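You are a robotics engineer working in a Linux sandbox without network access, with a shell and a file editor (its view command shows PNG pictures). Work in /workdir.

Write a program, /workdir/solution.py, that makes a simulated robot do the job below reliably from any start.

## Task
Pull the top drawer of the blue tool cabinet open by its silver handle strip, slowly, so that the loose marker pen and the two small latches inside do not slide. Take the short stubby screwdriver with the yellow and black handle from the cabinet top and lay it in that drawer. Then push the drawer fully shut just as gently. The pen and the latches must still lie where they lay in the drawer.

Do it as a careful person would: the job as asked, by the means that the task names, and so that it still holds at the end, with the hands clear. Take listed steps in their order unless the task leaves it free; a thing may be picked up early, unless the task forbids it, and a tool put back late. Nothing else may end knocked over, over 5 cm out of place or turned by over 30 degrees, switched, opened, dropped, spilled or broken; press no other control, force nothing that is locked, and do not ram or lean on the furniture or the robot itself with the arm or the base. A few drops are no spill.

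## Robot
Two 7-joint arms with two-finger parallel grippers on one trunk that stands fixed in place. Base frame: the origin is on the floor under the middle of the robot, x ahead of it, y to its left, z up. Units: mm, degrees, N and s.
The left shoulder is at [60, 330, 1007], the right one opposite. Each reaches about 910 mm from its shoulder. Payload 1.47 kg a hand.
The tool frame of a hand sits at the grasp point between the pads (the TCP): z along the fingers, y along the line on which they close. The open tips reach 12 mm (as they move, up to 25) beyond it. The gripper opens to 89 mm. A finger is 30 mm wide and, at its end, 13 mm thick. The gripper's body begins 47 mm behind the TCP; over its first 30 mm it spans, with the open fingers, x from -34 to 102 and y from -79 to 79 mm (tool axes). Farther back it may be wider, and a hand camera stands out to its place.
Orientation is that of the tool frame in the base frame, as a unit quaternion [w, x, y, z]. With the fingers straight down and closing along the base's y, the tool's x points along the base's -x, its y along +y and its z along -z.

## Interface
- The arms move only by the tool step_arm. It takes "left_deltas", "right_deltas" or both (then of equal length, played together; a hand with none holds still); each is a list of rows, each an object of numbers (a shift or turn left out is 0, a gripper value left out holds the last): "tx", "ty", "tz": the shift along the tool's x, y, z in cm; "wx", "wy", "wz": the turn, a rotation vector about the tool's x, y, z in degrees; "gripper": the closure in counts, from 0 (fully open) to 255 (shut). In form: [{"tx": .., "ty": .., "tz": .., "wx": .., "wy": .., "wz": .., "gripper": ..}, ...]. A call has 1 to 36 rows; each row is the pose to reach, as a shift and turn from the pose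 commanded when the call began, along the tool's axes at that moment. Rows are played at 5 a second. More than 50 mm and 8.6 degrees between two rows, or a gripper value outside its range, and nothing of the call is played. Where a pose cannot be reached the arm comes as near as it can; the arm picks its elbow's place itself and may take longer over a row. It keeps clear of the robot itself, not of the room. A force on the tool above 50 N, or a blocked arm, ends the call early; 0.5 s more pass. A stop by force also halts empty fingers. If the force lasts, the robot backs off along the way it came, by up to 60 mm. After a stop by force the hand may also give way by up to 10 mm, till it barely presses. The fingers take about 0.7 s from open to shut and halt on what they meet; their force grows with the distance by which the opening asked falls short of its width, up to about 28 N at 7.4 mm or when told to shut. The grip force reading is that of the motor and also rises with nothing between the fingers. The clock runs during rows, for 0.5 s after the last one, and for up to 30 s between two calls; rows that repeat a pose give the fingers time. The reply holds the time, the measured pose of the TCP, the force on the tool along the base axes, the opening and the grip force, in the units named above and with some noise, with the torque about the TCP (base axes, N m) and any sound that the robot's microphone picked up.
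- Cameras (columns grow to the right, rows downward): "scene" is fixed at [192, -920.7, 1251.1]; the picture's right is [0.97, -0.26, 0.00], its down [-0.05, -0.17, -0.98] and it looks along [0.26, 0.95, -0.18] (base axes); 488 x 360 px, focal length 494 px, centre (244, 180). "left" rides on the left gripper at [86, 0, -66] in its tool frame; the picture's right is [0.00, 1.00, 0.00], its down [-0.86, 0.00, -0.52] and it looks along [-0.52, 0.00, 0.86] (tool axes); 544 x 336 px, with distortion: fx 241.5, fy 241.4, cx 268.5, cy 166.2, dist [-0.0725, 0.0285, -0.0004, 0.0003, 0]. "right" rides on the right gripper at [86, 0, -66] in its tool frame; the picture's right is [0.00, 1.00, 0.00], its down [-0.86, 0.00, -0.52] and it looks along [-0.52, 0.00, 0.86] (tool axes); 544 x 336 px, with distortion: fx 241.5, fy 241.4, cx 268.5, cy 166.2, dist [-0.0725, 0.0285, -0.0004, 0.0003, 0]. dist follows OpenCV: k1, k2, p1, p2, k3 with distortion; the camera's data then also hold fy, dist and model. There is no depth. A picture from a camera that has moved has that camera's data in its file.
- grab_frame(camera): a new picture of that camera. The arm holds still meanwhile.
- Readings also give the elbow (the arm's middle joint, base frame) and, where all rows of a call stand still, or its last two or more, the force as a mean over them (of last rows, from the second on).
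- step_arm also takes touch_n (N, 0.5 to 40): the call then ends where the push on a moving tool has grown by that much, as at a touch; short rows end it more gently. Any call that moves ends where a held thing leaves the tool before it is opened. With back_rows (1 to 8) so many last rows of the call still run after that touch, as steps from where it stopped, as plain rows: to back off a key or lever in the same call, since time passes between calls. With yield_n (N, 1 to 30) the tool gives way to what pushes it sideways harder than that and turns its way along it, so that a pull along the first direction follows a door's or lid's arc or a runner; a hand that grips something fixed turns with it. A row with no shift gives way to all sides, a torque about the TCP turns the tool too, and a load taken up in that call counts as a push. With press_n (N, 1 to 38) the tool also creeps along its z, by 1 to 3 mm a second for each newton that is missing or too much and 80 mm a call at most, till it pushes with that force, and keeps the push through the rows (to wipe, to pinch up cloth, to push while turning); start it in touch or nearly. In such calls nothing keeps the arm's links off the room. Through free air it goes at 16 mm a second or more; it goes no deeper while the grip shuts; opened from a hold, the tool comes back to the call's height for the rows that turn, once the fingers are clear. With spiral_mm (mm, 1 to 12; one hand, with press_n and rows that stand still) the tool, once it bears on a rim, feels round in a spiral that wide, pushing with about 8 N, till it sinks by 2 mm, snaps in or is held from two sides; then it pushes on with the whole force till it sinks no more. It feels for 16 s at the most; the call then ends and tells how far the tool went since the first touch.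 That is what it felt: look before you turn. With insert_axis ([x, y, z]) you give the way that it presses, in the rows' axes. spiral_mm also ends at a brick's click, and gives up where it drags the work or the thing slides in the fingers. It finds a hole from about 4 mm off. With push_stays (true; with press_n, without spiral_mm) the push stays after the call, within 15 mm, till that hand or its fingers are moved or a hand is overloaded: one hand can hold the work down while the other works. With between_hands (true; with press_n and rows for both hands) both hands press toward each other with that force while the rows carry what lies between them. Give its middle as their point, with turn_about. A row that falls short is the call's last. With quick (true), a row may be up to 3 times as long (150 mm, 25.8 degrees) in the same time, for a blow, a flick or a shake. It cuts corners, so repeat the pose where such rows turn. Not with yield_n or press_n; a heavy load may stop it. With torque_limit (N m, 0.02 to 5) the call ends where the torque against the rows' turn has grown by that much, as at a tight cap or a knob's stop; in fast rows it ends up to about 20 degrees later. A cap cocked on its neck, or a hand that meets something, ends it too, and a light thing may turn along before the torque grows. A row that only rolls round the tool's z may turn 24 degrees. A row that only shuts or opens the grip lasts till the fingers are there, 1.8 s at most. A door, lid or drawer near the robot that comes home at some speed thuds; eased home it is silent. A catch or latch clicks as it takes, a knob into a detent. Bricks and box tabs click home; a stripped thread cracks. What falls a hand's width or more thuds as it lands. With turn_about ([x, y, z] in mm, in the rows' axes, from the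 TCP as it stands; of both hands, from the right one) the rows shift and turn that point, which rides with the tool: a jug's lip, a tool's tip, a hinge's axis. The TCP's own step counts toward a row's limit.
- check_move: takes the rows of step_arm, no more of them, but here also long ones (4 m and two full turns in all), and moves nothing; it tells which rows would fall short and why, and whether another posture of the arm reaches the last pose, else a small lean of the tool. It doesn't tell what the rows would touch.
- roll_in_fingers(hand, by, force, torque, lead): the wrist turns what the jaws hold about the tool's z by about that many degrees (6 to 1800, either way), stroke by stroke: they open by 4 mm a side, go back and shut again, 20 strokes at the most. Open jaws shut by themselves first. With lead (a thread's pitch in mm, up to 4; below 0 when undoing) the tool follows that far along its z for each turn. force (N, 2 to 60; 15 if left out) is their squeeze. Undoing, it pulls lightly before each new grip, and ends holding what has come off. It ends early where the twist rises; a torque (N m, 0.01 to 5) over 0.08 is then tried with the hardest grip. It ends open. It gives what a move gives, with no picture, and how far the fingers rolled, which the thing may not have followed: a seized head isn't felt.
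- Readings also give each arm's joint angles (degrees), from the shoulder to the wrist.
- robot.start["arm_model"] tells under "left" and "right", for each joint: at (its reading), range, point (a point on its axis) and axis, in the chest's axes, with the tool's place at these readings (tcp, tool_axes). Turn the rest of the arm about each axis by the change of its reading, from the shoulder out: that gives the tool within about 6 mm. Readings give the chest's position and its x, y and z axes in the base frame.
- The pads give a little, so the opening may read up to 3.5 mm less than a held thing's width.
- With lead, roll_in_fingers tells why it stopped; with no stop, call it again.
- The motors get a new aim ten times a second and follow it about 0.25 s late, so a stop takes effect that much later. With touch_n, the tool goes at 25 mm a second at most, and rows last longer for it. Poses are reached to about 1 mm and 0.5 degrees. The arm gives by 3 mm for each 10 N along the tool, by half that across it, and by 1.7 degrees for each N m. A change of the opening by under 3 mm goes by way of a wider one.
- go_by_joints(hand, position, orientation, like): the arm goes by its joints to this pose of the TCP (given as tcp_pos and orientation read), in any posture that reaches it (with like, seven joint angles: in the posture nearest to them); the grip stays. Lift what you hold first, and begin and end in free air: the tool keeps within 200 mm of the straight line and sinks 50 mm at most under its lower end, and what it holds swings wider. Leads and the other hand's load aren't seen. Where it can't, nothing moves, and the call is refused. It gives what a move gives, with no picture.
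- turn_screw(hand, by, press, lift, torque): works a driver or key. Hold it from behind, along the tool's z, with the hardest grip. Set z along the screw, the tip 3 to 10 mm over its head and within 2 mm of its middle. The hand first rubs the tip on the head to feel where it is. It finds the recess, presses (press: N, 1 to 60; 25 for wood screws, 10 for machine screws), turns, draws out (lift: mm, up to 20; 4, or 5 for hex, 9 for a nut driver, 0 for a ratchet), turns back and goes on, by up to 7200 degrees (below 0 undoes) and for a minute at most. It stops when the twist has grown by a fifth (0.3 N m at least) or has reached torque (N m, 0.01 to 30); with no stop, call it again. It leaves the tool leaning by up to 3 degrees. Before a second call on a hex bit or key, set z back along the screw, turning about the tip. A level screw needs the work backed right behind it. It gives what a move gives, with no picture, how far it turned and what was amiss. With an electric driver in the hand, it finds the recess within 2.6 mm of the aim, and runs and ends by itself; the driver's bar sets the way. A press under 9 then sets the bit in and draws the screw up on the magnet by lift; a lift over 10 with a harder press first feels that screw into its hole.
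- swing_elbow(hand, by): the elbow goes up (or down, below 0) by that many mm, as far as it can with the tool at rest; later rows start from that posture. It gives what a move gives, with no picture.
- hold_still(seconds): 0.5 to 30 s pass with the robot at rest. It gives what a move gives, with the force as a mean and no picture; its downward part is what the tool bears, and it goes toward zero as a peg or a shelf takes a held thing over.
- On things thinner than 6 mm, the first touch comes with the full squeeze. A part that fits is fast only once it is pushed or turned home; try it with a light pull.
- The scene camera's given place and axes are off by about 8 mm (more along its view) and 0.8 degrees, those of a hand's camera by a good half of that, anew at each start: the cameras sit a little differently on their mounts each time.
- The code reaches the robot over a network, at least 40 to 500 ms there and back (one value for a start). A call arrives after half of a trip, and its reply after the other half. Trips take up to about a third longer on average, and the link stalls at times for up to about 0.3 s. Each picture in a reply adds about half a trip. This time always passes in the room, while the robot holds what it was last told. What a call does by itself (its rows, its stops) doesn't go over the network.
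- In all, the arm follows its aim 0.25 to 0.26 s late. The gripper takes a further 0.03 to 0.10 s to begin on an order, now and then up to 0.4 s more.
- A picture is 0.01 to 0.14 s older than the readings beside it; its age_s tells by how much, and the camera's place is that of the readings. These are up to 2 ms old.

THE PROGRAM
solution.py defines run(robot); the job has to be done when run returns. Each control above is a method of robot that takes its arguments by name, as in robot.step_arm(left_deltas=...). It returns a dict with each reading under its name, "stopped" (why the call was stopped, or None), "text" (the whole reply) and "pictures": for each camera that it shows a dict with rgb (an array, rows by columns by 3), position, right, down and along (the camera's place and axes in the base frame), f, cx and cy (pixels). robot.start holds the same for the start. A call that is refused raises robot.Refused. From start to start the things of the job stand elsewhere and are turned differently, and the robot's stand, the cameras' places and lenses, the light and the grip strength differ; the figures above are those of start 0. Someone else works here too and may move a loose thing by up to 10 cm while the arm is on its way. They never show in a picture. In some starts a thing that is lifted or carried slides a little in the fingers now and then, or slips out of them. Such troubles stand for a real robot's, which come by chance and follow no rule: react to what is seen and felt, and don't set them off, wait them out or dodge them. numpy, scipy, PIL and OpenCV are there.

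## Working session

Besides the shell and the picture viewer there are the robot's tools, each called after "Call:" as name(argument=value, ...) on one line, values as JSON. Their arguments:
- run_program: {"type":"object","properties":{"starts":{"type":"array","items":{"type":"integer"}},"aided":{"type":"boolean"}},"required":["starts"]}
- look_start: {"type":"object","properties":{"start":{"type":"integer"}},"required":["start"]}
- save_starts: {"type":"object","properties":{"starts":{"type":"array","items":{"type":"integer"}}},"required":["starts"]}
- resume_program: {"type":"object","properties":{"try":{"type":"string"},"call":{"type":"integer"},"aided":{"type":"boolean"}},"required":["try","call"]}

Start 0 reads:
time: 0.0
left_tcp_pos: [333.5, 205.0, 1178.4]
left_orientation: [0.0, 0.0, 1.0, 0.0]
left_ft_force: [0.9, -0.1, 0.4]
left_moment: [0.01, 0.03, 0.03]
left_gripper_width: 88.9
left_grip_force: 0.1
left_joint angles: [77.8, -37.9, -30.4, 108.2, -18.8, 104.9, -132.0]
left_elbow: [54.9, 475.6, 1266.4]
right_tcp_pos: [369.3, -130.0, 1235.6]
right_orientation: [0.0, 0.0, 1.0, 0.0]
right_ft_force: [-0.6, 0.1, -1.2]
right_moment: [-0.05, 0.03, -0.02]
right_gripper_width: 88.8
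right_grip_force: 0.0
right_joint angles: [52.9, -12.8, -15.7, 84.4, -3.6, 107.8, -143.6]
right_elbow: [61.4, -348.1, 1302.5]
chest position: [0.0, -0.0, 1007.1]
chest axes: [[1.0, 0.0002, 0.0], [-0.0002, 1.0, 0.0], [0.0, 0.0, 1.0]]
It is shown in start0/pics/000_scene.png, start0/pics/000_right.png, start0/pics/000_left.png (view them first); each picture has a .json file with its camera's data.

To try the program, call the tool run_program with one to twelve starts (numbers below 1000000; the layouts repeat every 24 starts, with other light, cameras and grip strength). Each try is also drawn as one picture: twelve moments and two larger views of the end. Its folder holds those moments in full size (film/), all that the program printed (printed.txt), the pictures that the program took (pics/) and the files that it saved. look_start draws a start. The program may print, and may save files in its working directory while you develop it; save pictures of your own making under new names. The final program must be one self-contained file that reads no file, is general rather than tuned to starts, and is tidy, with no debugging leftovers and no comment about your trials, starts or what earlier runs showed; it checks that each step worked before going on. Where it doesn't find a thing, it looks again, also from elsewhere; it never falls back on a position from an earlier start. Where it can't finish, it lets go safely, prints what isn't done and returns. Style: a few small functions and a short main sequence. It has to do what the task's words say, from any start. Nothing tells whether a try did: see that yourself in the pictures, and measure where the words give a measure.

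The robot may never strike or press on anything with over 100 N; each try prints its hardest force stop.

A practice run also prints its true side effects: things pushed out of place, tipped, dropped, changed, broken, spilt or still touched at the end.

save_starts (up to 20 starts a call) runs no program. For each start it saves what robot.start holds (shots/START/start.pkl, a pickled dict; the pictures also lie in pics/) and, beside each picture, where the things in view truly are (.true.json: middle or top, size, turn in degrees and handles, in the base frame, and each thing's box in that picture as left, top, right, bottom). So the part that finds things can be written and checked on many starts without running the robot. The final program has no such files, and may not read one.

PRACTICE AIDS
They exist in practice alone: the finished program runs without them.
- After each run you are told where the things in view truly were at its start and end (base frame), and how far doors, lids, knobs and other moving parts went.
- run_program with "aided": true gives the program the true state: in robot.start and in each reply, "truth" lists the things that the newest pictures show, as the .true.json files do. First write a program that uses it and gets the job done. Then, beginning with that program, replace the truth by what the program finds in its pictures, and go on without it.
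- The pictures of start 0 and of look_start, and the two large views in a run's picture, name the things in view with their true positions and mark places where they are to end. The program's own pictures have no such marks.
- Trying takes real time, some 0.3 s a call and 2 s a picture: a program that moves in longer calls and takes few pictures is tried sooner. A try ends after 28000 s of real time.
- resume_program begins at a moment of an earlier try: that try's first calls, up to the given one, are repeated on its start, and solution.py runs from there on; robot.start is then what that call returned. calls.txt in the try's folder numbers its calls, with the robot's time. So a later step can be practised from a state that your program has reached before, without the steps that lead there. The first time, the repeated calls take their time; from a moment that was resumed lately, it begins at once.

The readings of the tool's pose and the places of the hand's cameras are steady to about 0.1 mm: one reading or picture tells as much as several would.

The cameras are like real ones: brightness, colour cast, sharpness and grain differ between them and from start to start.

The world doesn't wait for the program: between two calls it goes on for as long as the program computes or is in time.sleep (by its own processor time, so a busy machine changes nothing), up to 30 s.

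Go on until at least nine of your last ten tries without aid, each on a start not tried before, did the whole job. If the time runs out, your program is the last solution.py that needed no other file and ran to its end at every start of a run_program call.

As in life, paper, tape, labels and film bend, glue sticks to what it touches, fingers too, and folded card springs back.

```bash
cd /workdir; ls -laR . | head -50; cat start0/pics/*.json; nproc; python3 -V; pip list 2>/dev/null | head -50
```

```text
.:
total 16
drwxr-xr-x  4 agent agent 4096 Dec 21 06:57 .
drwxr-xr-x 22 root  root  4096 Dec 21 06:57 ..
drwxr-xr-x  2 agent agent 4096 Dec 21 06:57 pics
drwxr-xr-x  3 agent agent 4096 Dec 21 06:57 start0

./pics:
total 8
drwxr-xr-x 2 agent agent 4096 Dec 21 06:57 .
drwxr-xr-x 4 agent agent 4096 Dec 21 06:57 ..

./start0:
total 12
drwxr-xr-x 3 agent agent 4096 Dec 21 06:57 .
drwxr-xr-x 4 agent agent 4096 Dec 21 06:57 ..
drwxr-xr-x 2 agent agent 4096 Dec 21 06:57 pics

./start0/pics:
total 720
drwxr-xr-x 2 agent agent   4096 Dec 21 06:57 .
drwxr-xr-x 3 agent agent   4096 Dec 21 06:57 ..
-rw-r--r-- 1 agent agent    273 Jan  1  1970 000_left.json
-rw-r--r-- 1 agent agent 225749 Jan  1  1970 000_left.png
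-rw-r--r-- 1 agent agent    275 Jan  1  1970 000_right.json
-rw-r--r-- 1 agent agent 246981 Jan  1  1970 000_right.png
-rw-r--r-- 1 agent agent    196 Jan  1  1970 000_scene.json
-rw-r--r-- 1 agent agent 233979 Jan  1  1970 000_scene.png
{"position": [246.5, 204.9, 1244.3], "right": [-0.001, 1.0, -0.0008], "down": [0.8565, 0.0013, 0.5161], "along": [0.5161, -0.0001, -0.8565], "f": 241.5, "cx": 268.5, "cy": 166.2, "fy": 241.4, "dist": [-0.0725, 0.0285, -0.0004, 0.0003, 0], "model": "radial", "age_s": 0.054}{"position": [282.8, -130.7, 1302.5], "right": [-0.0007, 1.0, -0.0011], "down": [0.8565, 0.0012, 0.5161], "along": [0.5161, -0.0005, -0.8565], "f": 241.5, "cx": 268.5, "cy": 166.2, "fy": 241.4, "dist": [-0.0725, 0.0285, -0.0004, 0.0003, 0], "model": "radial", "age_s": 0.053}{"position": [192.0, -920.7, 1251.1], "right": [0.9655, -0.2603, 0.0], "down": [-0.0468, -0.1736, -0.9837], "along": [0.256, 0.9498, -0.1798], "f": 494.5, "cx": 244.0, "cy": 180.0, "age_s": 0.023}2
Python 3.13.15
```

View /workdir/start0/pics/000_scene.png

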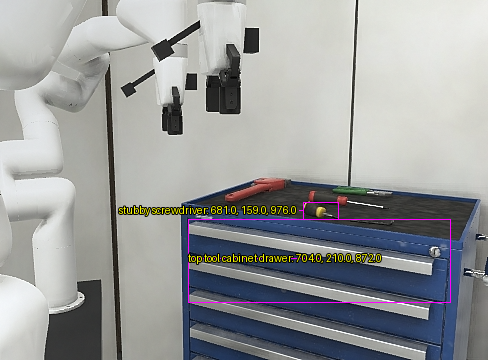

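View /workdir/start0/pics/000_right.png

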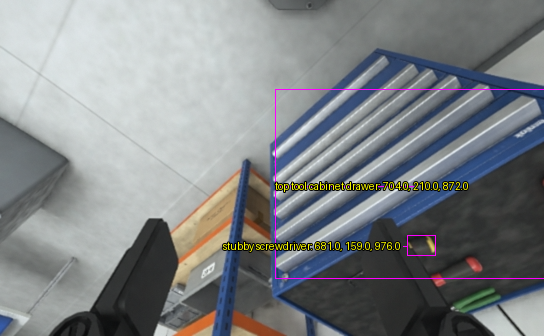

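View /workdir/start0/pics/000_left.png

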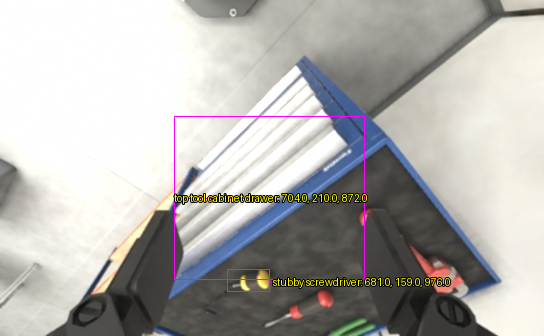

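Call:
save_starts(starts=[0,1,2,3,4,5,6,7,8,9,10,11,12,13,14,15,16,17,18,19])

```text
shots/0: start.pkl, pics/000_scene.true.json, pics/000_right.true.json, pics/000_left.true.json
shots/1: start.pkl, pics/000_scene.true.json, pics/000_right.true.json, pics/000_left.true.json
shots/2: start.pkl, pics/000_scene.true.json, pics/000_right.true.json, pics/000_left.true.json
shots/3: start.pkl, pics/000_scene.true.json, pics/000_right.true.json, pics/000_left.true.json
shots/4: start.pkl, pics/000_scene.true.json, pics/000_right.true.json, pics/000_left.true.json
shots/5: start.pkl, pics/000_scene.true.json, pics/000_right.true.json, pics/000_left.true.json
shots/6: start.pkl, pics/000_scene.true.json, pics/000_right.true.json, pics/000_left.true.json
shots/7: start.pkl, pics/000_scene.true.json, pics/000_right.true.json, pics/000_left.true.json
shots/8: start.pkl, pics/000_scene.true.json, pics/000_right.true.json, pics/000_left.true.json
shots/9: start.pkl, pics/000_scene.true.json, pics/000_right.true.json, pics/000_left.true.json
shots/10: start.pkl, pics/000_scene.true.json, pics/000_right.true.json, pics/000_left.true.json
shots/11: start.pkl, pics/000_scene.true.json, pics/000_right.true.json, pics/000_left.true.json
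shots/12: start.pkl, pics/000_scene.true.json, pics/000_right.true.json, pics/000_left.true.json
shots/13: start.pkl, pics/000_scene.true.json, pics/000_right.true.json, pics/000_left.true.json
shots/14: start.pkl, pics/000_scene.true.json, pics/000_right.true.json, pics/000_left.true.json
shots/15: start.pkl, pics/000_scene.true.json, pics/000_right.true.json, pics/000_left.true.json
shots/16: start.pkl, pics/000_scene.true.json, pics/000_right.true.json, pics/000_left.true.json
shots/17: start.pkl, pics/000_scene.true.json, pics/000_right.true.json, pics/000_left.true.json
shots/18: start.pkl, pics/000_scene.true.json, pics/000_right.true.json, pics/000_left.true.json
shots/19: start.pkl, pics/000_scene.true.json, pics/000_right.true.json, pics/000_left.true.json
```

```bash
cd /workdir; ls -R shots | head -40; python3 -c "
import numpy, scipy, cv2, PIL; print(numpy.__version__, scipy.__version__, cv2.__version__, PIL.__version__)"; python3 -c "import matplotlib; print(matplotlib.__version__)"; free -g
```

```text
shots:
0
1
10
11
12
13
14
15
16
17
18
19
2
3
4
5
6
7
8
9

shots/0:
pics
start.pkl

shots/0/pics:
000_left.json
000_left.png
000_left.true.json
000_right.json
000_right.png
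000_right.true.json
000_scene.json
000_scene.png
000_scene.true.json

shots/1:
pics
start.pkl
2.3.5 1.16.1 4.12.0 12.3.0
               total        used        free      shared  buff/cache   available
Mem:               3           0           3           0           0           3
Swap:              0           0           0Traceback (most recent call last):
  File "<string>", line 1, in <module>
    import matplotlib; print(matplotlib.__version__)
    ^^^^^^^^^^^^^^^^^
ModuleNotFoundError: No module named 'matplotlib'
```

Call:
save_starts(starts=[20,21,22,23,24,25,26,27,28,29,30,31,32,33,34,35,36,37,38,39])

```text
shots/20: start.pkl, pics/000_scene.true.json, pics/000_right.true.json, pics/000_left.true.json
shots/21: start.pkl, pics/000_scene.true.json, pics/000_right.true.json, pics/000_left.true.json
shots/22: start.pkl, pics/000_scene.true.json, pics/000_right.true.json, pics/000_left.true.json
shots/23: start.pkl, pics/000_scene.true.json, pics/000_right.true.json, pics/000_left.true.json
shots/24: start.pkl, pics/000_scene.true.json, pics/000_right.true.json, pics/000_left.true.json
shots/25: start.pkl, pics/000_scene.true.json, pics/000_right.true.json, pics/000_left.true.json
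shots/26: start.pkl, pics/000_scene.true.json, pics/000_right.true.json, pics/000_left.true.json
shots/27: start.pkl, pics/000_scene.true.json, pics/000_right.true.json, pics/000_left.true.json
shots/28: start.pkl, pics/000_scene.true.json, pics/000_right.true.json, pics/000_left.true.json
shots/29: start.pkl, pics/000_scene.true.json, pics/000_right.true.json, pics/000_left.true.json
shots/30: start.pkl, pics/000_scene.true.json, pics/000_right.true.json, pics/000_left.true.json
shots/31: start.pkl, pics/000_scene.true.json, pics/000_right.true.json, pics/000_left.true.json
shots/32: start.pkl, pics/000_scene.true.json, pics/000_right.true.json, pics/000_left.true.json
shots/33: start.pkl, pics/000_scene.true.json, pics/000_right.true.json, pics/000_left.true.json
shots/34: start.pkl, pics/000_scene.true.json, pics/000_right.true.json, pics/000_left.true.json
shots/35: start.pkl, pics/000_scene.true.json, pics/000_right.true.json, pics/000_left.true.json
shots/36: start.pkl, pics/000_scene.true.json, pics/000_right.true.json, pics/000_left.true.json
shots/37: start.pkl, pics/000_scene.true.json, pics/000_right.true.json, pics/000_left.true.json
shots/38: start.pkl, pics/000_scene.true.json, pics/000_right.true.json, pics/000_left.true.json
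shots/39: start.pkl, pics/000_scene.true.json, pics/000_right.true.json, pics/000_left.true.json
```

```bash
cd /workdir; cat shots/0/pics/*.true.json; echo; python3 -c "
import pickle,pprint
d=pickle.load(open('shots/0/start.pkl','rb'))
for k,v in d.items():
    if k=='pictures':
        for c,p in v.items(): print(c,{a:(b if a!='rgb' else b.shape) for a,b in p.items()})
    else: print(k,':',v)
"
```

```text
{"time_s": 0.0, "things": [{"name": "top tool cabinet drawer", "centre": [704.0, 210.0, 872.0], "handles": [[589.0, 94.0, 912.0]], "moves": "slides", "axis": [-0.71, -0.71, 0.0], "now": 0.0, "shut_open": [0.0, 375.0], "box": [174, 116, 364, 279]}, {"name": "stubby screwdriver", "centre": [681.0, 159.0, 976.0], "size": [95.0, 36.0, 33.0], "yaw": -58.0, "tilt": 0, "foot_top_z": [960.0, 993.0], "handles": [[667.0, 181.0, 976.0]], "box": [227, 269, 269, 291]}]}{"time_s": 0.0, "things": [{"name": "top tool cabinet drawer", "centre": [704.0, 210.0, 872.0], "handles": [[589.0, 94.0, 912.0]], "moves": "slides", "axis": [-0.71, -0.71, 0.0], "now": 0.0, "shut_open": [0.0, 375.0], "box": [275, 89, 552, 278]}, {"name": "stubby screwdriver", "centre": [681.0, 159.0, 976.0], "size": [95.0, 36.0, 33.0], "yaw": -58.0, "tilt": 0, "foot_top_z": [960.0, 993.0], "handles": [[667.0, 181.0, 976.0]], "box": [407, 235, 435, 255]}]}{"time_s": 0.0, "things": [{"name": "top tool cabinet drawer", "centre": [704.0, 210.0, 872.0], "handles": [[589.0, 94.0, 912.0]], "moves": "slides", "axis": [-0.71, -0.71, 0.0], "now": 0.0, "shut_open": [0.0, 375.0], "box": [188, 219, 450, 302]}, {"name": "stubby screwdriver", "centre": [681.0, 159.0, 976.0], "size": [95.0, 36.0, 33.0], "yaw": -58.0, "tilt": 0, "foot_top_z": [960.0, 993.0], "handles": [[667.0, 181.0, 976.0]], "box": [303, 202, 338, 219]}]}
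stopped : None
text : time: 0.0
left_tcp_pos: [333.5, 205.0, 1178.4]
left_orientation: [0.0, 0.0, 1.0, 0.0]
left_ft_force: [0.9, -0.1, 0.4]
left_moment: [0.01, 0.03, 0.03]
left_gripper_width: 88.9
left_grip_force: 0.1
left_joint angles: [77.8, -37.9, -30.4, 108.2, -18.8, 104.9, -132.0]
left_elbow: [54.9, 475.6, 1266.4]
right_tcp_pos: [369.3, -130.0, 1235.6]
right_orientation: [0.0, 0.0, 1.0, 0.0]
right_ft_force: [-0.6, 0.1, -1.2]
right_moment: [-0.05, 0.03, -0.02]
right_gripper_width: 88.8
right_grip_force: 0.0
right_joint angles: [52.9, -12.8, -15.7, 84.4, -3.6, 107.8, -143.6]
right_elbow: [61.4, -348.1, 1302.5]
chest position: [0.0, -0.0, 1007.1]
chest axes: [[1.0, 0.0002, 0.0], [-0.0002, 1.0, 0.0], [0.0, 0.0, 1.0]]
time : 0.0
left_tcp_pos : [333.5, 205.0, 1178.4]
left_orientation : [0.0, 0.0, 1.0, 0.0]
left_ft_force : [0.9, -0.1, 0.4]
left_moment : [0.01, 0.03, 0.03]
left_gripper_width : 88.9
left_grip_force : 0.1
left_joint angles : [77.8, -37.9, -30.4, 108.2, -18.8, 104.9, -132.0]
left_elbow : [54.9, 475.6, 1266.4]
right_tcp_pos : [369.3, -130.0, 1235.6]
right_orientation : [0.0, 0.0, 1.0, 0.0]
right_ft_force : [-0.6, 0.1, -1.2]
right_moment : [-0.05, 0.03, -0.02]
right_gripper_width : 88.8
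right_grip_force : 0.0
right_joint angles : [52.9, -12.8, -15.7, 84.4, -3.6, 107.8, -143.6]
right_elbow : [61.4, -348.1, 1302.5]
chest position : [0.0, -0.0, 1007.1]
chest axes : [[1.0, 0.0002, 0.0], [-0.0002, 1.0, 0.0], [0.0, 0.0, 1.0]]
scene {'position': array([ 192. , -920.7, 1251.1]), 'right': array([ 0.9655, -0.2603,  0.    ]), 'down': array([-0.0468, -0.1736, -0.9837]), 'along': array([ 0.256 ,  0.9498, -0.1798]), 'f': 494.5, 'cx': 244.0, 'cy': 180.0, 'age_s': 0.023, 'rgb': (360, 488, 3)}
right {'position': array([ 282.8, -130.7, 1302.5]), 'right': array([-7.0e-04,  1.0e+00, -1.1e-03]), 'down': array([0.8565, 0.0012, 0.5161]), 'along': array([ 5.161e-01, -5.000e-04, -8.565e-01]), 'f': 241.5, 'cx': 268.5, 'cy': 166.2, 'fy': 241.4, 'dist': array([-0.0725,  0.0285, -0.0004,  0.0003,  0.    ]), 'model': 'radial', 'age_s': 0.053, 'rgb': (336, 544, 3)}
left {'position': array([ 246.5,  204.9, 1244.3]), 'right': array([-1.e-03,  1.e+00, -8.e-04]), 'down': array([0.8565, 0.0013, 0.5161]), 'along': array([ 5.161e-01, -1.000e-04, -8.565e-01]), 'f': 241.5, 'cx': 268.5, 'cy': 166.2, 'fy': 241.4, 'dist': array([-0.0725,  0.0285, -0.0004,  0.0003,  0.    ]), 'model': 'radial', 'age_s': 0.054, 'rgb': (336, 544, 3)}
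arm_model : {'left': {'at': [77.8, -37.92, -30.36, 108.2, -18.76, 104.91, -131.99], 'range': [[-175.0, 175.0], [-116.0, 118.0], [-175.0, 175.0], [-3.0, 181.0], [-175.0, 175.0], [-95.0, 178.0], [-175.0, 175.0]], 'point': [[60.0, 330.0, 0.0], [60.0, 330.0, 0.0], [21.9, 506.0, 231.1], [55.4, 476.7, 259.0], [282.7, 261.4, 418.1], [282.7, 261.4, 418.1], [333.6, 205.0, 321.1]], 'axis': [[0.0, 0.0, -1.0], [0.9774, 0.2114, 0.0], [0.1299, -0.6007, -0.7888], [0.7591, 0.5721, -0.3106], [-0.6465, 0.7181, -0.2574], [0.7432, 0.6691, 0.0002], [-0.0002, -0.0001, 1.0]], 'slides': [False, False, False, False, False, False, False], 'tcp': [333.6, 205.0, 171.3], 'tool_axes': [[-1.0, -0.0002, -0.0002], [-0.0002, 1.0, 0.0001], [0.0002, 0.0001, -1.0]]}, 'right': {'at': [52.9, -12.79, -15.71, 84.44, -3.64, 107.84, -143.58], 'range': [[-175.0, 175.0], [-116.0, 118.0], [-175.0, 175.0], [-3.0, 181.0], [-175.0, 175.0], [-95.0, 178.0], [-175.0, 175.0]], 'point': [[60.0, -330.0, 0.0], [60.0, -330.0, 0.0], [20.9, -381.7, 285.7], [62.0, -351.0, 296.9], [308.0, -175.3, 475.5], [308.0, -175.3, 475.5], [369.2, -130.2, 378.5]], 'axis': [[0.0, 0.0, 1.0], [-0.7975, 0.6033, 0.0], [-0.1335, -0.1765, 0.9752], [-0.6084, 0.7913, 0.0599], [0.7657, 0.5655, 0.3065], [-0.594, 0.8045, -0.0004], [0.0004, -0.0002, -1.0]], 'slides': [False, False, False, False, False, False, False], 'tcp': [369.3, -130.2, 228.7], 'tool_axes': [[-1.0, -0.0003, -0.0004], [-0.0003, 1.0, -0.0002], [0.0004, -0.0002, -1.0]]}}
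```

```bash
cd /workdir; python3 -c "
import pickle,json,numpy as np
for s in range(40):
    d=pickle.load(open(f'shots/{s}/start.pkl','rb'))
    th={}
    for c in ['scene','left','right']:
        for t in json.load(open(f'shots/{s}/pics/000_{c}.true.json'))['things']: th[t['name']]=t
    dr=th.get('top tool cabinet drawer'); sd=th.get('stubby screwdriver')
    print(s,dr['centre'],dr['handles'],round(np.degrees(np.arctan2(-dr['axis'][1],-dr['axis'][0]))),dr['shut_open'][1],'|',sd and (sd['centre'],sd['yaw'],sd['size'],sd['handles']), [k for k in th if k not in ('top tool cabinet drawer','stubby screwdriver')])
    print('     ',d['left_tcp_pos'],d['right_tcp_pos'],d['chest position'],d['pictures']['scene']['position'],d['pictures']['scene']['along'])
"
python3 -c "
from PIL import Image, ImageDraw
for c,(w,h) in dict(scene=(488,360),left=(544,336),right=(544,336)).items():
  for k in range(2):
    im=Image.new('RGB',(w*3,h*4))
    for i in range(12):
        s=k*12+i
        t=Image.open(f'shots/{s}/pics/000_{c}.png').convert('RGB'); ImageDraw.Draw(t).text((3,3),str(s),fill=(255,0,0))
        im.paste(t,((i%3)*w,(i//3)*h))
    im.save(f'pics/m_{c}{k}.png')
"
```

```text
0 [704.0, 210.0, 872.0] [[589.0, 94.0, 912.0]] 45 375.0 | ([681.0, 159.0, 976.0], -58.0, [95.0, 36.0, 33.0], [[667.0, 181.0, 976.0]]) []
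      [333.5, 205.0, 1178.4] [369.3, -130.0, 1235.6] [0.0, -0.0, 1007.1] [ 192.  -920.7 1251.1] [ 0.256   0.9498 -0.1798]
1 [646.0, -100.0, 872.0] [[483.0, -100.0, 912.0]] 0 375.0 | ([617.0, -349.0, 976.0], 50.0, [95.0, 36.0, 33.0], [[600.0, -369.0, 976.0]]) ['hex key']
      [433.8, 474.3, 1149.2] [332.7, -321.6, 1178.3] [0.1, -0.0, 1007.0] [-376.6 -493.6 1427.7] [ 0.7863  0.4755 -0.3945]
2 [696.0, -50.0, 872.0] [[533.0, -50.0, 912.0]] 0 375.0 | ([693.0, -300.0, 976.0], 79.0, [95.0, 36.0, 33.0], [[688.0, -326.0, 976.0]]) ['hex key']
      [410.1, 524.8, 1191.9] [308.6, -240.9, 1243.1] [0.1, 0.1, 1006.9] [ -77.8 -763.9 1240.1] [ 0.5084  0.8325 -0.2202]
3 [696.0, -50.0, 872.0] [[533.0, -50.0, 912.0]] 0 375.0 | ([688.0, -37.0, 976.0], 142.0, [95.0, 36.0, 33.0], [[708.0, -53.0, 976.0]]) ['hex key']
      [378.7, 99.0, 1233.3] [351.1, -173.8, 1267.5] [0.0, -0.1, 1007.0] [  309.  -1064.8  1399.6] [ 0.1246  0.9502 -0.2857]
4 [696.0, 0.0, 872.0] [[533.0, 0.0, 912.0]] 0 375.0 | ([626.0, 105.0, 976.0], 31.0, [95.0, 36.0, 33.0], [[604.0, 91.0, 976.0]]) ['hex key']
      [344.3, 186.3, 1209.6] [378.4, -100.9, 1193.6] [-0.1, 0.1, 1007.0] [-127.6 -880.3 1263.2] [ 0.4454  0.8693 -0.2143]
5 [746.0, 50.0, 872.0] [[583.0, 50.0, 912.0]] 0 375.0 | ([845.0, -39.0, 976.0], -74.0, [95.0, 36.0, 33.0], [[838.0, -14.0, 976.0]]) []
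      [355.5, 164.2, 1236.5] [373.0, -119.4, 1227.3] [0.1, -0.0, 1006.9] [ -31.7  873.9 1500.5] [ 0.5065 -0.7758 -0.3763]
6 [646.0, -50.0, 872.0] [[483.0, -50.0, 912.0]] 0 375.0 | ([695.0, -5.0, 976.0], 109.0, [95.0, 36.0, 33.0], [[704.0, -29.0, 976.0]]) ['hex key']
      [363.6, 145.4, 1239.4] [342.1, -190.6, 1176.9] [0.1, -0.1, 1007.0] [   44.1 -1003.9  1408.8] [ 0.3361  0.8965 -0.2888]
7 [646.0, -50.0, 872.0] [[483.0, -50.0, 912.0]] 0 375.0 | ([583.0, 82.0, 976.0], -151.0, [95.0, 36.0, 33.0], [[606.0, 95.0, 976.0]]) ['hex key']
      [357.6, 159.1, 1253.6] [364.9, -141.7, 1235.8] [-0.1, 0.0, 1007.1] [  127.8 -1040.9  1385.1] [ 0.0867  0.9575 -0.2751]
8 [646.0, -50.0, 872.0] [[483.0, -50.0, 912.0]] 0 375.0 | ([764.0, 2.0, 976.0], -73.0, [95.0, 36.0, 33.0], [[756.0, 27.0, 976.0]]) ['hex key']
      [375.8, 109.5, 1192.4] [358.3, -157.4, 1243.2] [0.0, 0.1, 1007.1] [  166.2 -1037.6  1423.3] [ 0.2444  0.9223 -0.2992]
9 [646.0, 0.0, 872.0] [[483.0, 0.0, 912.0]] 0 375.0 | ([640.0, 73.0, 976.0], 11.0, [95.0, 36.0, 33.0], [[615.0, 68.0, 976.0]]) ['hex key', 'flat screwdriver']
      [342.7, 189.6, 1270.8] [378.1, -102.0, 1184.2] [0.2, -0.1, 1007.0] [   70.1 -1010.1  1226.7] [ 0.2838  0.949  -0.1374]
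10 [646.0, -50.0, 872.0] [[483.0, -50.0, 912.0]] 0 375.0 | ([625.0, -56.0, 976.0], 176.0, [95.0, 36.0, 33.0], [[651.0, -58.0, 976.0]]) ['hex key', 'flat screwdriver']
      [384.2, 76.0, 1213.5] [355.6, -163.9, 1181.0] [-0.0, 0.0, 1006.9] [  31.1 -980.8 1454.7] [ 0.337   0.8801 -0.3344]
11 [646.0, -50.0, 872.0] [[483.0, -50.0, 912.0]] 0 375.0 | ([577.0, -152.0, 976.0], -94.0, [95.0, 36.0, 33.0], [[579.0, -126.0, 976.0]]) ['hex key']
      [306.4, 93.1, 1256.3] [344.2, -186.7, 1203.1] [-0.0, 0.1, 1007.0] [  267.4 -1105.8  1227.8] [ 0.0987  0.9863 -0.1324]
12 [646.0, 50.0, 872.0] [[483.0, 50.0, 912.0]] 0 375.0 | ([831.0, -16.0, 976.0], -122.0, [95.0, 36.0, 33.0], [[845.0, 6.0, 976.0]]) ['hex key']
      [342.7, 189.4, 1198.6] [358.6, -156.6, 1195.4] [-0.0, 0.2, 1007.1] [ 375.4 -980.6 1387.8] [ 0.1061  0.9478 -0.3008]
13 [696.0, 0.0, 872.0] [[533.0, 0.0, 912.0]] 0 375.0 | ([643.0, 86.0, 976.0], -168.0, [95.0, 36.0, 33.0], [[668.0, 91.0, 976.0]]) ['hex key']
      [345.4, 184.7, 1203.9] [358.8, -156.2, 1258.2] [0.1, 0.1, 1007.1] [  317.9 -1033.4  1343.4] [ 0.0938  0.9683 -0.2315]
14 [646.0, -100.0, 872.0] [[483.0, -100.0, 912.0]] 0 375.0 | ([636.0, -94.0, 976.0], -102.0, [95.0, 36.0, 33.0], [[641.0, -69.0, 976.0]]) ['hex key', 'flat screwdriver']
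      [386.8, 61.3, 1184.3] [319.6, -226.2, 1273.1] [-0.1, -0.1, 1007.0] [  321.3 -1093.2  1474.3] [ 0.0653  0.9341 -0.3511]
15 [696.0, 0.0, 872.0] [[533.0, 0.0, 912.0]] 0 375.0 | ([679.0, 94.0, 976.0], -17.0, [95.0, 36.0, 33.0], [[654.0, 101.0, 976.0]]) ['hex key']
      [346.5, 182.2, 1238.5] [373.4, -118.7, 1175.3] [-0.1, 0.1, 1007.0] [-181.4  845.3 1243.8] [ 0.4951 -0.8562 -0.148 ]
16 [646.0, -50.0, 872.0] [[483.0, -50.0, 912.0]] 0 375.0 | ([597.0, -93.0, 976.0], 27.0, [95.0, 36.0, 33.0], [[574.0, -105.0, 976.0]]) ['hex key']
      [369.2, 130.9, 1210.7] [327.3, -215.2, 1210.9] [-0.0, 0.0, 1007.0] [  194.9 -1090.2  1240.2] [ 0.1773  0.9735 -0.1445]
17 [646.0, -50.0, 872.0] [[483.0, -50.0, 912.0]] 0 375.0 | ([653.0, -187.0, 976.0], 77.0, [95.0, 36.0, 33.0], [[647.0, -213.0, 976.0]]) []
      [318.1, 39.2, 1148.9] [318.1, -228.4, 1261.5] [-0.1, -0.0, 1006.9] [  192.9 -1080.   1291.3] [ 0.2137  0.9587 -0.1877]
18 [696.0, 0.0, 872.0] [[533.0, 0.0, 912.0]] 0 375.0 | ([829.0, -144.0, 976.0], -39.0, [95.0, 36.0, 33.0], [[809.0, -128.0, 976.0]]) []
      [379.9, 95.3, 1227.7] [353.7, -168.0, 1181.6] [-0.0, -0.0, 1007.0] [  265.  -1035.8  1295.5] [ 0.2402  0.9509 -0.195 ]
19 [646.0, -50.0, 872.0] [[483.0, -50.0, 912.0]] 0 375.0 | ([647.0, -87.0, 976.0], -42.0, [95.0, 36.0, 33.0], [[628.0, -70.0, 976.0]]) ['hex key']
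      [382.1, 85.4, 1212.6] [349.3, -176.7, 1231.2] [-0.0, 0.1, 1007.1] [ -111.2 -1266.2  1602.1] [ 0.2701  0.8939 -0.3577]
20 [646.0, 0.0, 872.0] [[483.0, 0.0, 912.0]] 0 375.0 | ([642.0, 46.0, 976.0], -102.0, [95.0, 36.0, 33.0], [[647.0, 71.0, 976.0]]) ['hex key', 'flat screwdriver']
      [352.7, 169.9, 1195.7] [369.4, -129.7, 1198.7] [-0.0, 0.1, 1006.9] [ -15.1 -950.  1307.7] [ 0.3984  0.8942 -0.204 ]
21 [646.0, -50.0, 872.0] [[483.0, -50.0, 912.0]] 0 375.0 | ([600.0, -2.0, 976.0], -154.0, [95.0, 36.0, 33.0], [[623.0, 9.0, 976.0]]) ['hex key']
      [382.5, 84.7, 1187.0] [344.1, -186.9, 1242.9] [-0.1, 0.1, 1007.0] [ 128.6 -997.  1498.7] [ 0.2296  0.9012 -0.3676]
22 [646.0, 0.0, 872.0] [[483.0, 0.0, 912.0]] 0 375.0 | ([651.0, -19.0, 976.0], -91.0, [95.0, 36.0, 33.0], [[651.0, 7.0, 976.0]]) ['hex key']
      [298.6, 115.8, 1265.1] [352.4, -170.5, 1212.6] [0.2, 0.0, 1006.9] [  287.9 -1039.1  1330.6] [ 0.1017  0.9698 -0.2219]
23 [646.0, -50.0, 872.0] [[483.0, -50.0, 912.0]] 0 375.0 | ([738.0, 44.0, 976.0], 83.0, [95.0, 36.0, 33.0], [[735.0, 18.0, 976.0]]) ['hex key']
      [366.0, 139.3, 1216.1] [336.8, -199.4, 1248.4] [-0.0, 0.0, 1007.1] [-109.5 -952.9 1339.3] [ 0.3483  0.9087 -0.2302]
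24 [704.0, 210.0, 872.0] [[589.0, 94.0, 912.0]] 45 375.0 | ([681.0, 159.0, 976.0], -58.0, [95.0, 36.0, 33.0], [[667.0, 181.0, 976.0]]) []
      [343.6, 188.0, 1218.7] [364.9, -142.3, 1228.4] [0.0, 0.1, 1006.9] [ 981.6 -869.9 1355.9] [-0.5427  0.8013 -0.2519]
25 [646.0, -100.0, 872.0] [[483.0, -100.0, 912.0]] 0 375.0 | ([617.0, -349.0, 976.0], 50.0, [95.0, 36.0, 33.0], [[600.0, -369.0, 976.0]]) ['hex key']
      [334.1, 435.5, 1206.8] [289.2, -263.9, 1271.3] [-0.1, 0.0, 1007.1] [  66.4 -901.8 1364.3] [ 0.4254  0.8496 -0.3119]
26 [696.0, -50.0, 872.0] [[533.0, -50.0, 912.0]] 0 375.0 | ([693.0, -300.0, 976.0], 79.0, [95.0, 36.0, 33.0], [[688.0, -326.0, 976.0]]) ['hex key']
      [410.0, 524.7, 1149.1] [332.5, -206.8, 1178.0] [0.0, -0.1, 1007.0] [ 137.7 -837.8 1365. ] [ 0.4132  0.8531 -0.3186]
27 [696.0, -50.0, 872.0] [[533.0, -50.0, 912.0]] 0 375.0 | ([688.0, -37.0, 976.0], 142.0, [95.0, 36.0, 33.0], [[708.0, -53.0, 976.0]]) ['hex key']
      [365.9, 139.5, 1245.0] [330.2, -210.2, 1260.7] [0.2, 0.2, 1006.9] [  253.8 -1085.7  1282.8] [ 0.1735  0.9676 -0.1833]
28 [696.0, 0.0, 872.0] [[533.0, 0.0, 912.0]] 0 375.0 | ([626.0, 105.0, 976.0], 31.0, [95.0, 36.0, 33.0], [[604.0, 91.0, 976.0]]) ['hex key']
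      [334.7, 202.9, 1225.6] [372.0, -123.0, 1210.6] [0.0, 0.1, 1006.9] [  250.5 -1045.9  1226.1] [ 0.1423  0.9811 -0.131 ]
29 [746.0, 50.0, 872.0] [[583.0, 50.0, 912.0]] 0 375.0 | ([845.0, -39.0, 976.0], -74.0, [95.0, 36.0, 33.0], [[838.0, -14.0, 976.0]]) []
      [350.9, 174.1, 1264.2] [356.8, -161.4, 1186.1] [0.0, -0.0, 1006.9] [ -137.1 -1191.3  1344.1] [ 0.3904  0.9024 -0.1825]
30 [646.0, -50.0, 872.0] [[483.0, -50.0, 912.0]] 0 375.0 | ([695.0, -5.0, 976.0], 109.0, [95.0, 36.0, 33.0], [[704.0, -29.0, 976.0]]) ['hex key']
      [381.2, 89.8, 1183.9] [353.1, -169.7, 1200.8] [-0.0, 0.1, 1007.1] [  192.6 -1035.7  1446.6] [ 0.2048  0.9242 -0.3225]
31 [646.0, -50.0, 872.0] [[483.0, -50.0, 912.0]] 0 375.0 | ([583.0, 82.0, 976.0], -151.0, [95.0, 36.0, 33.0], [[606.0, 95.0, 976.0]]) ['hex key']
      [367.2, 136.3, 1202.6] [344.9, -185.4, 1225.8] [-0.0, 0.1, 1007.0] [  203.9 -1094.7  1235.8] [ 0.1384  0.9794 -0.1468]
32 [646.0, -50.0, 872.0] [[483.0, -50.0, 912.0]] 0 375.0 | ([764.0, 2.0, 976.0], -73.0, [95.0, 36.0, 33.0], [[756.0, 27.0, 976.0]]) ['hex key']
      [365.2, 141.3, 1239.7] [345.6, -184.0, 1211.6] [0.0, 0.1, 1007.0] [  484.9 -1098.8  1311.5] [-0.1194  0.9716 -0.2044]
33 [646.0, 0.0, 872.0] [[483.0, 0.0, 912.0]] 0 375.0 | ([640.0, 73.0, 976.0], 11.0, [95.0, 36.0, 33.0], [[615.0, 68.0, 976.0]]) ['hex key']
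      [296.7, 120.8, 1270.2] [364.4, -143.5, 1248.0] [0.2, -0.0, 1006.9] [ -32.4 -955.4 1295. ] [ 0.4127  0.8904 -0.192 ]
34 [646.0, -50.0, 872.0] [[483.0, -50.0, 912.0]] 0 375.0 | ([625.0, -56.0, 976.0], 176.0, [95.0, 36.0, 33.0], [[651.0, -58.0, 976.0]]) ['hex key']
      [305.0, 98.1, 1251.1] [337.9, -198.0, 1215.4] [0.0, -0.1, 1006.9] [  84.8 -995.4 1469. ] [ 0.289   0.8929 -0.3453]
35 [646.0, -50.0, 872.0] [[483.0, -50.0, 912.0]] 0 375.0 | ([577.0, -152.0, 976.0], -94.0, [95.0, 36.0, 33.0], [[579.0, -126.0, 976.0]]) ['hex key']
      [380.5, 92.5, 1189.9] [387.3, -301.4, 1227.2] [0.1, 0.0, 1006.8] [  147.7 -1418.3  1332.3] [ 0.0756  0.9811 -0.1781]
36 [646.0, 50.0, 872.0] [[483.0, 50.0, 912.0]] 0 375.0 | ([831.0, -16.0, 976.0], -122.0, [95.0, 36.0, 33.0], [[845.0, 6.0, 976.0]]) ['hex key']
      [354.4, 166.8, 1217.6] [360.8, -151.3, 1240.1] [-0.0, 0.0, 1006.9] [ 424.7 -982.4 1384. ] [ 0.0652  0.9524 -0.2977]
37 [696.0, 0.0, 872.0] [[533.0, 0.0, 912.0]] 0 375.0 | ([643.0, 86.0, 976.0], -168.0, [95.0, 36.0, 33.0], [[668.0, 91.0, 976.0]]) ['hex key']
      [367.2, 135.9, 1241.0] [366.1, -139.0, 1210.2] [-0.1, -0.0, 1006.9] [  58.6 -967.9 1318.6] [ 0.3205  0.9236 -0.2106]
38 [646.0, -100.0, 872.0] [[483.0, -100.0, 912.0]] 0 375.0 | ([636.0, -94.0, 976.0], -102.0, [95.0, 36.0, 33.0], [[641.0, -69.0, 976.0]]) ['hex key']
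      [316.5, 50.7, 1263.8] [332.1, -207.9, 1208.3] [-0.1, 0.1, 1007.0] [  316.2 -1161.1  1221.3] [ 0.0683  0.9896 -0.127 ]
39 [696.0, 0.0, 872.0] [[533.0, 0.0, 912.0]] 0 375.0 | ([679.0, 94.0, 976.0], -17.0, [95.0, 36.0, 33.0], [[654.0, 101.0, 976.0]]) ['hex key']
      [366.4, 137.9, 1195.7] [359.6, -155.5, 1230.0] [-0.2, 0.1, 1007.0] [ -19.2  881.9 1458.5] [ 0.4622 -0.8147 -0.3501]
```

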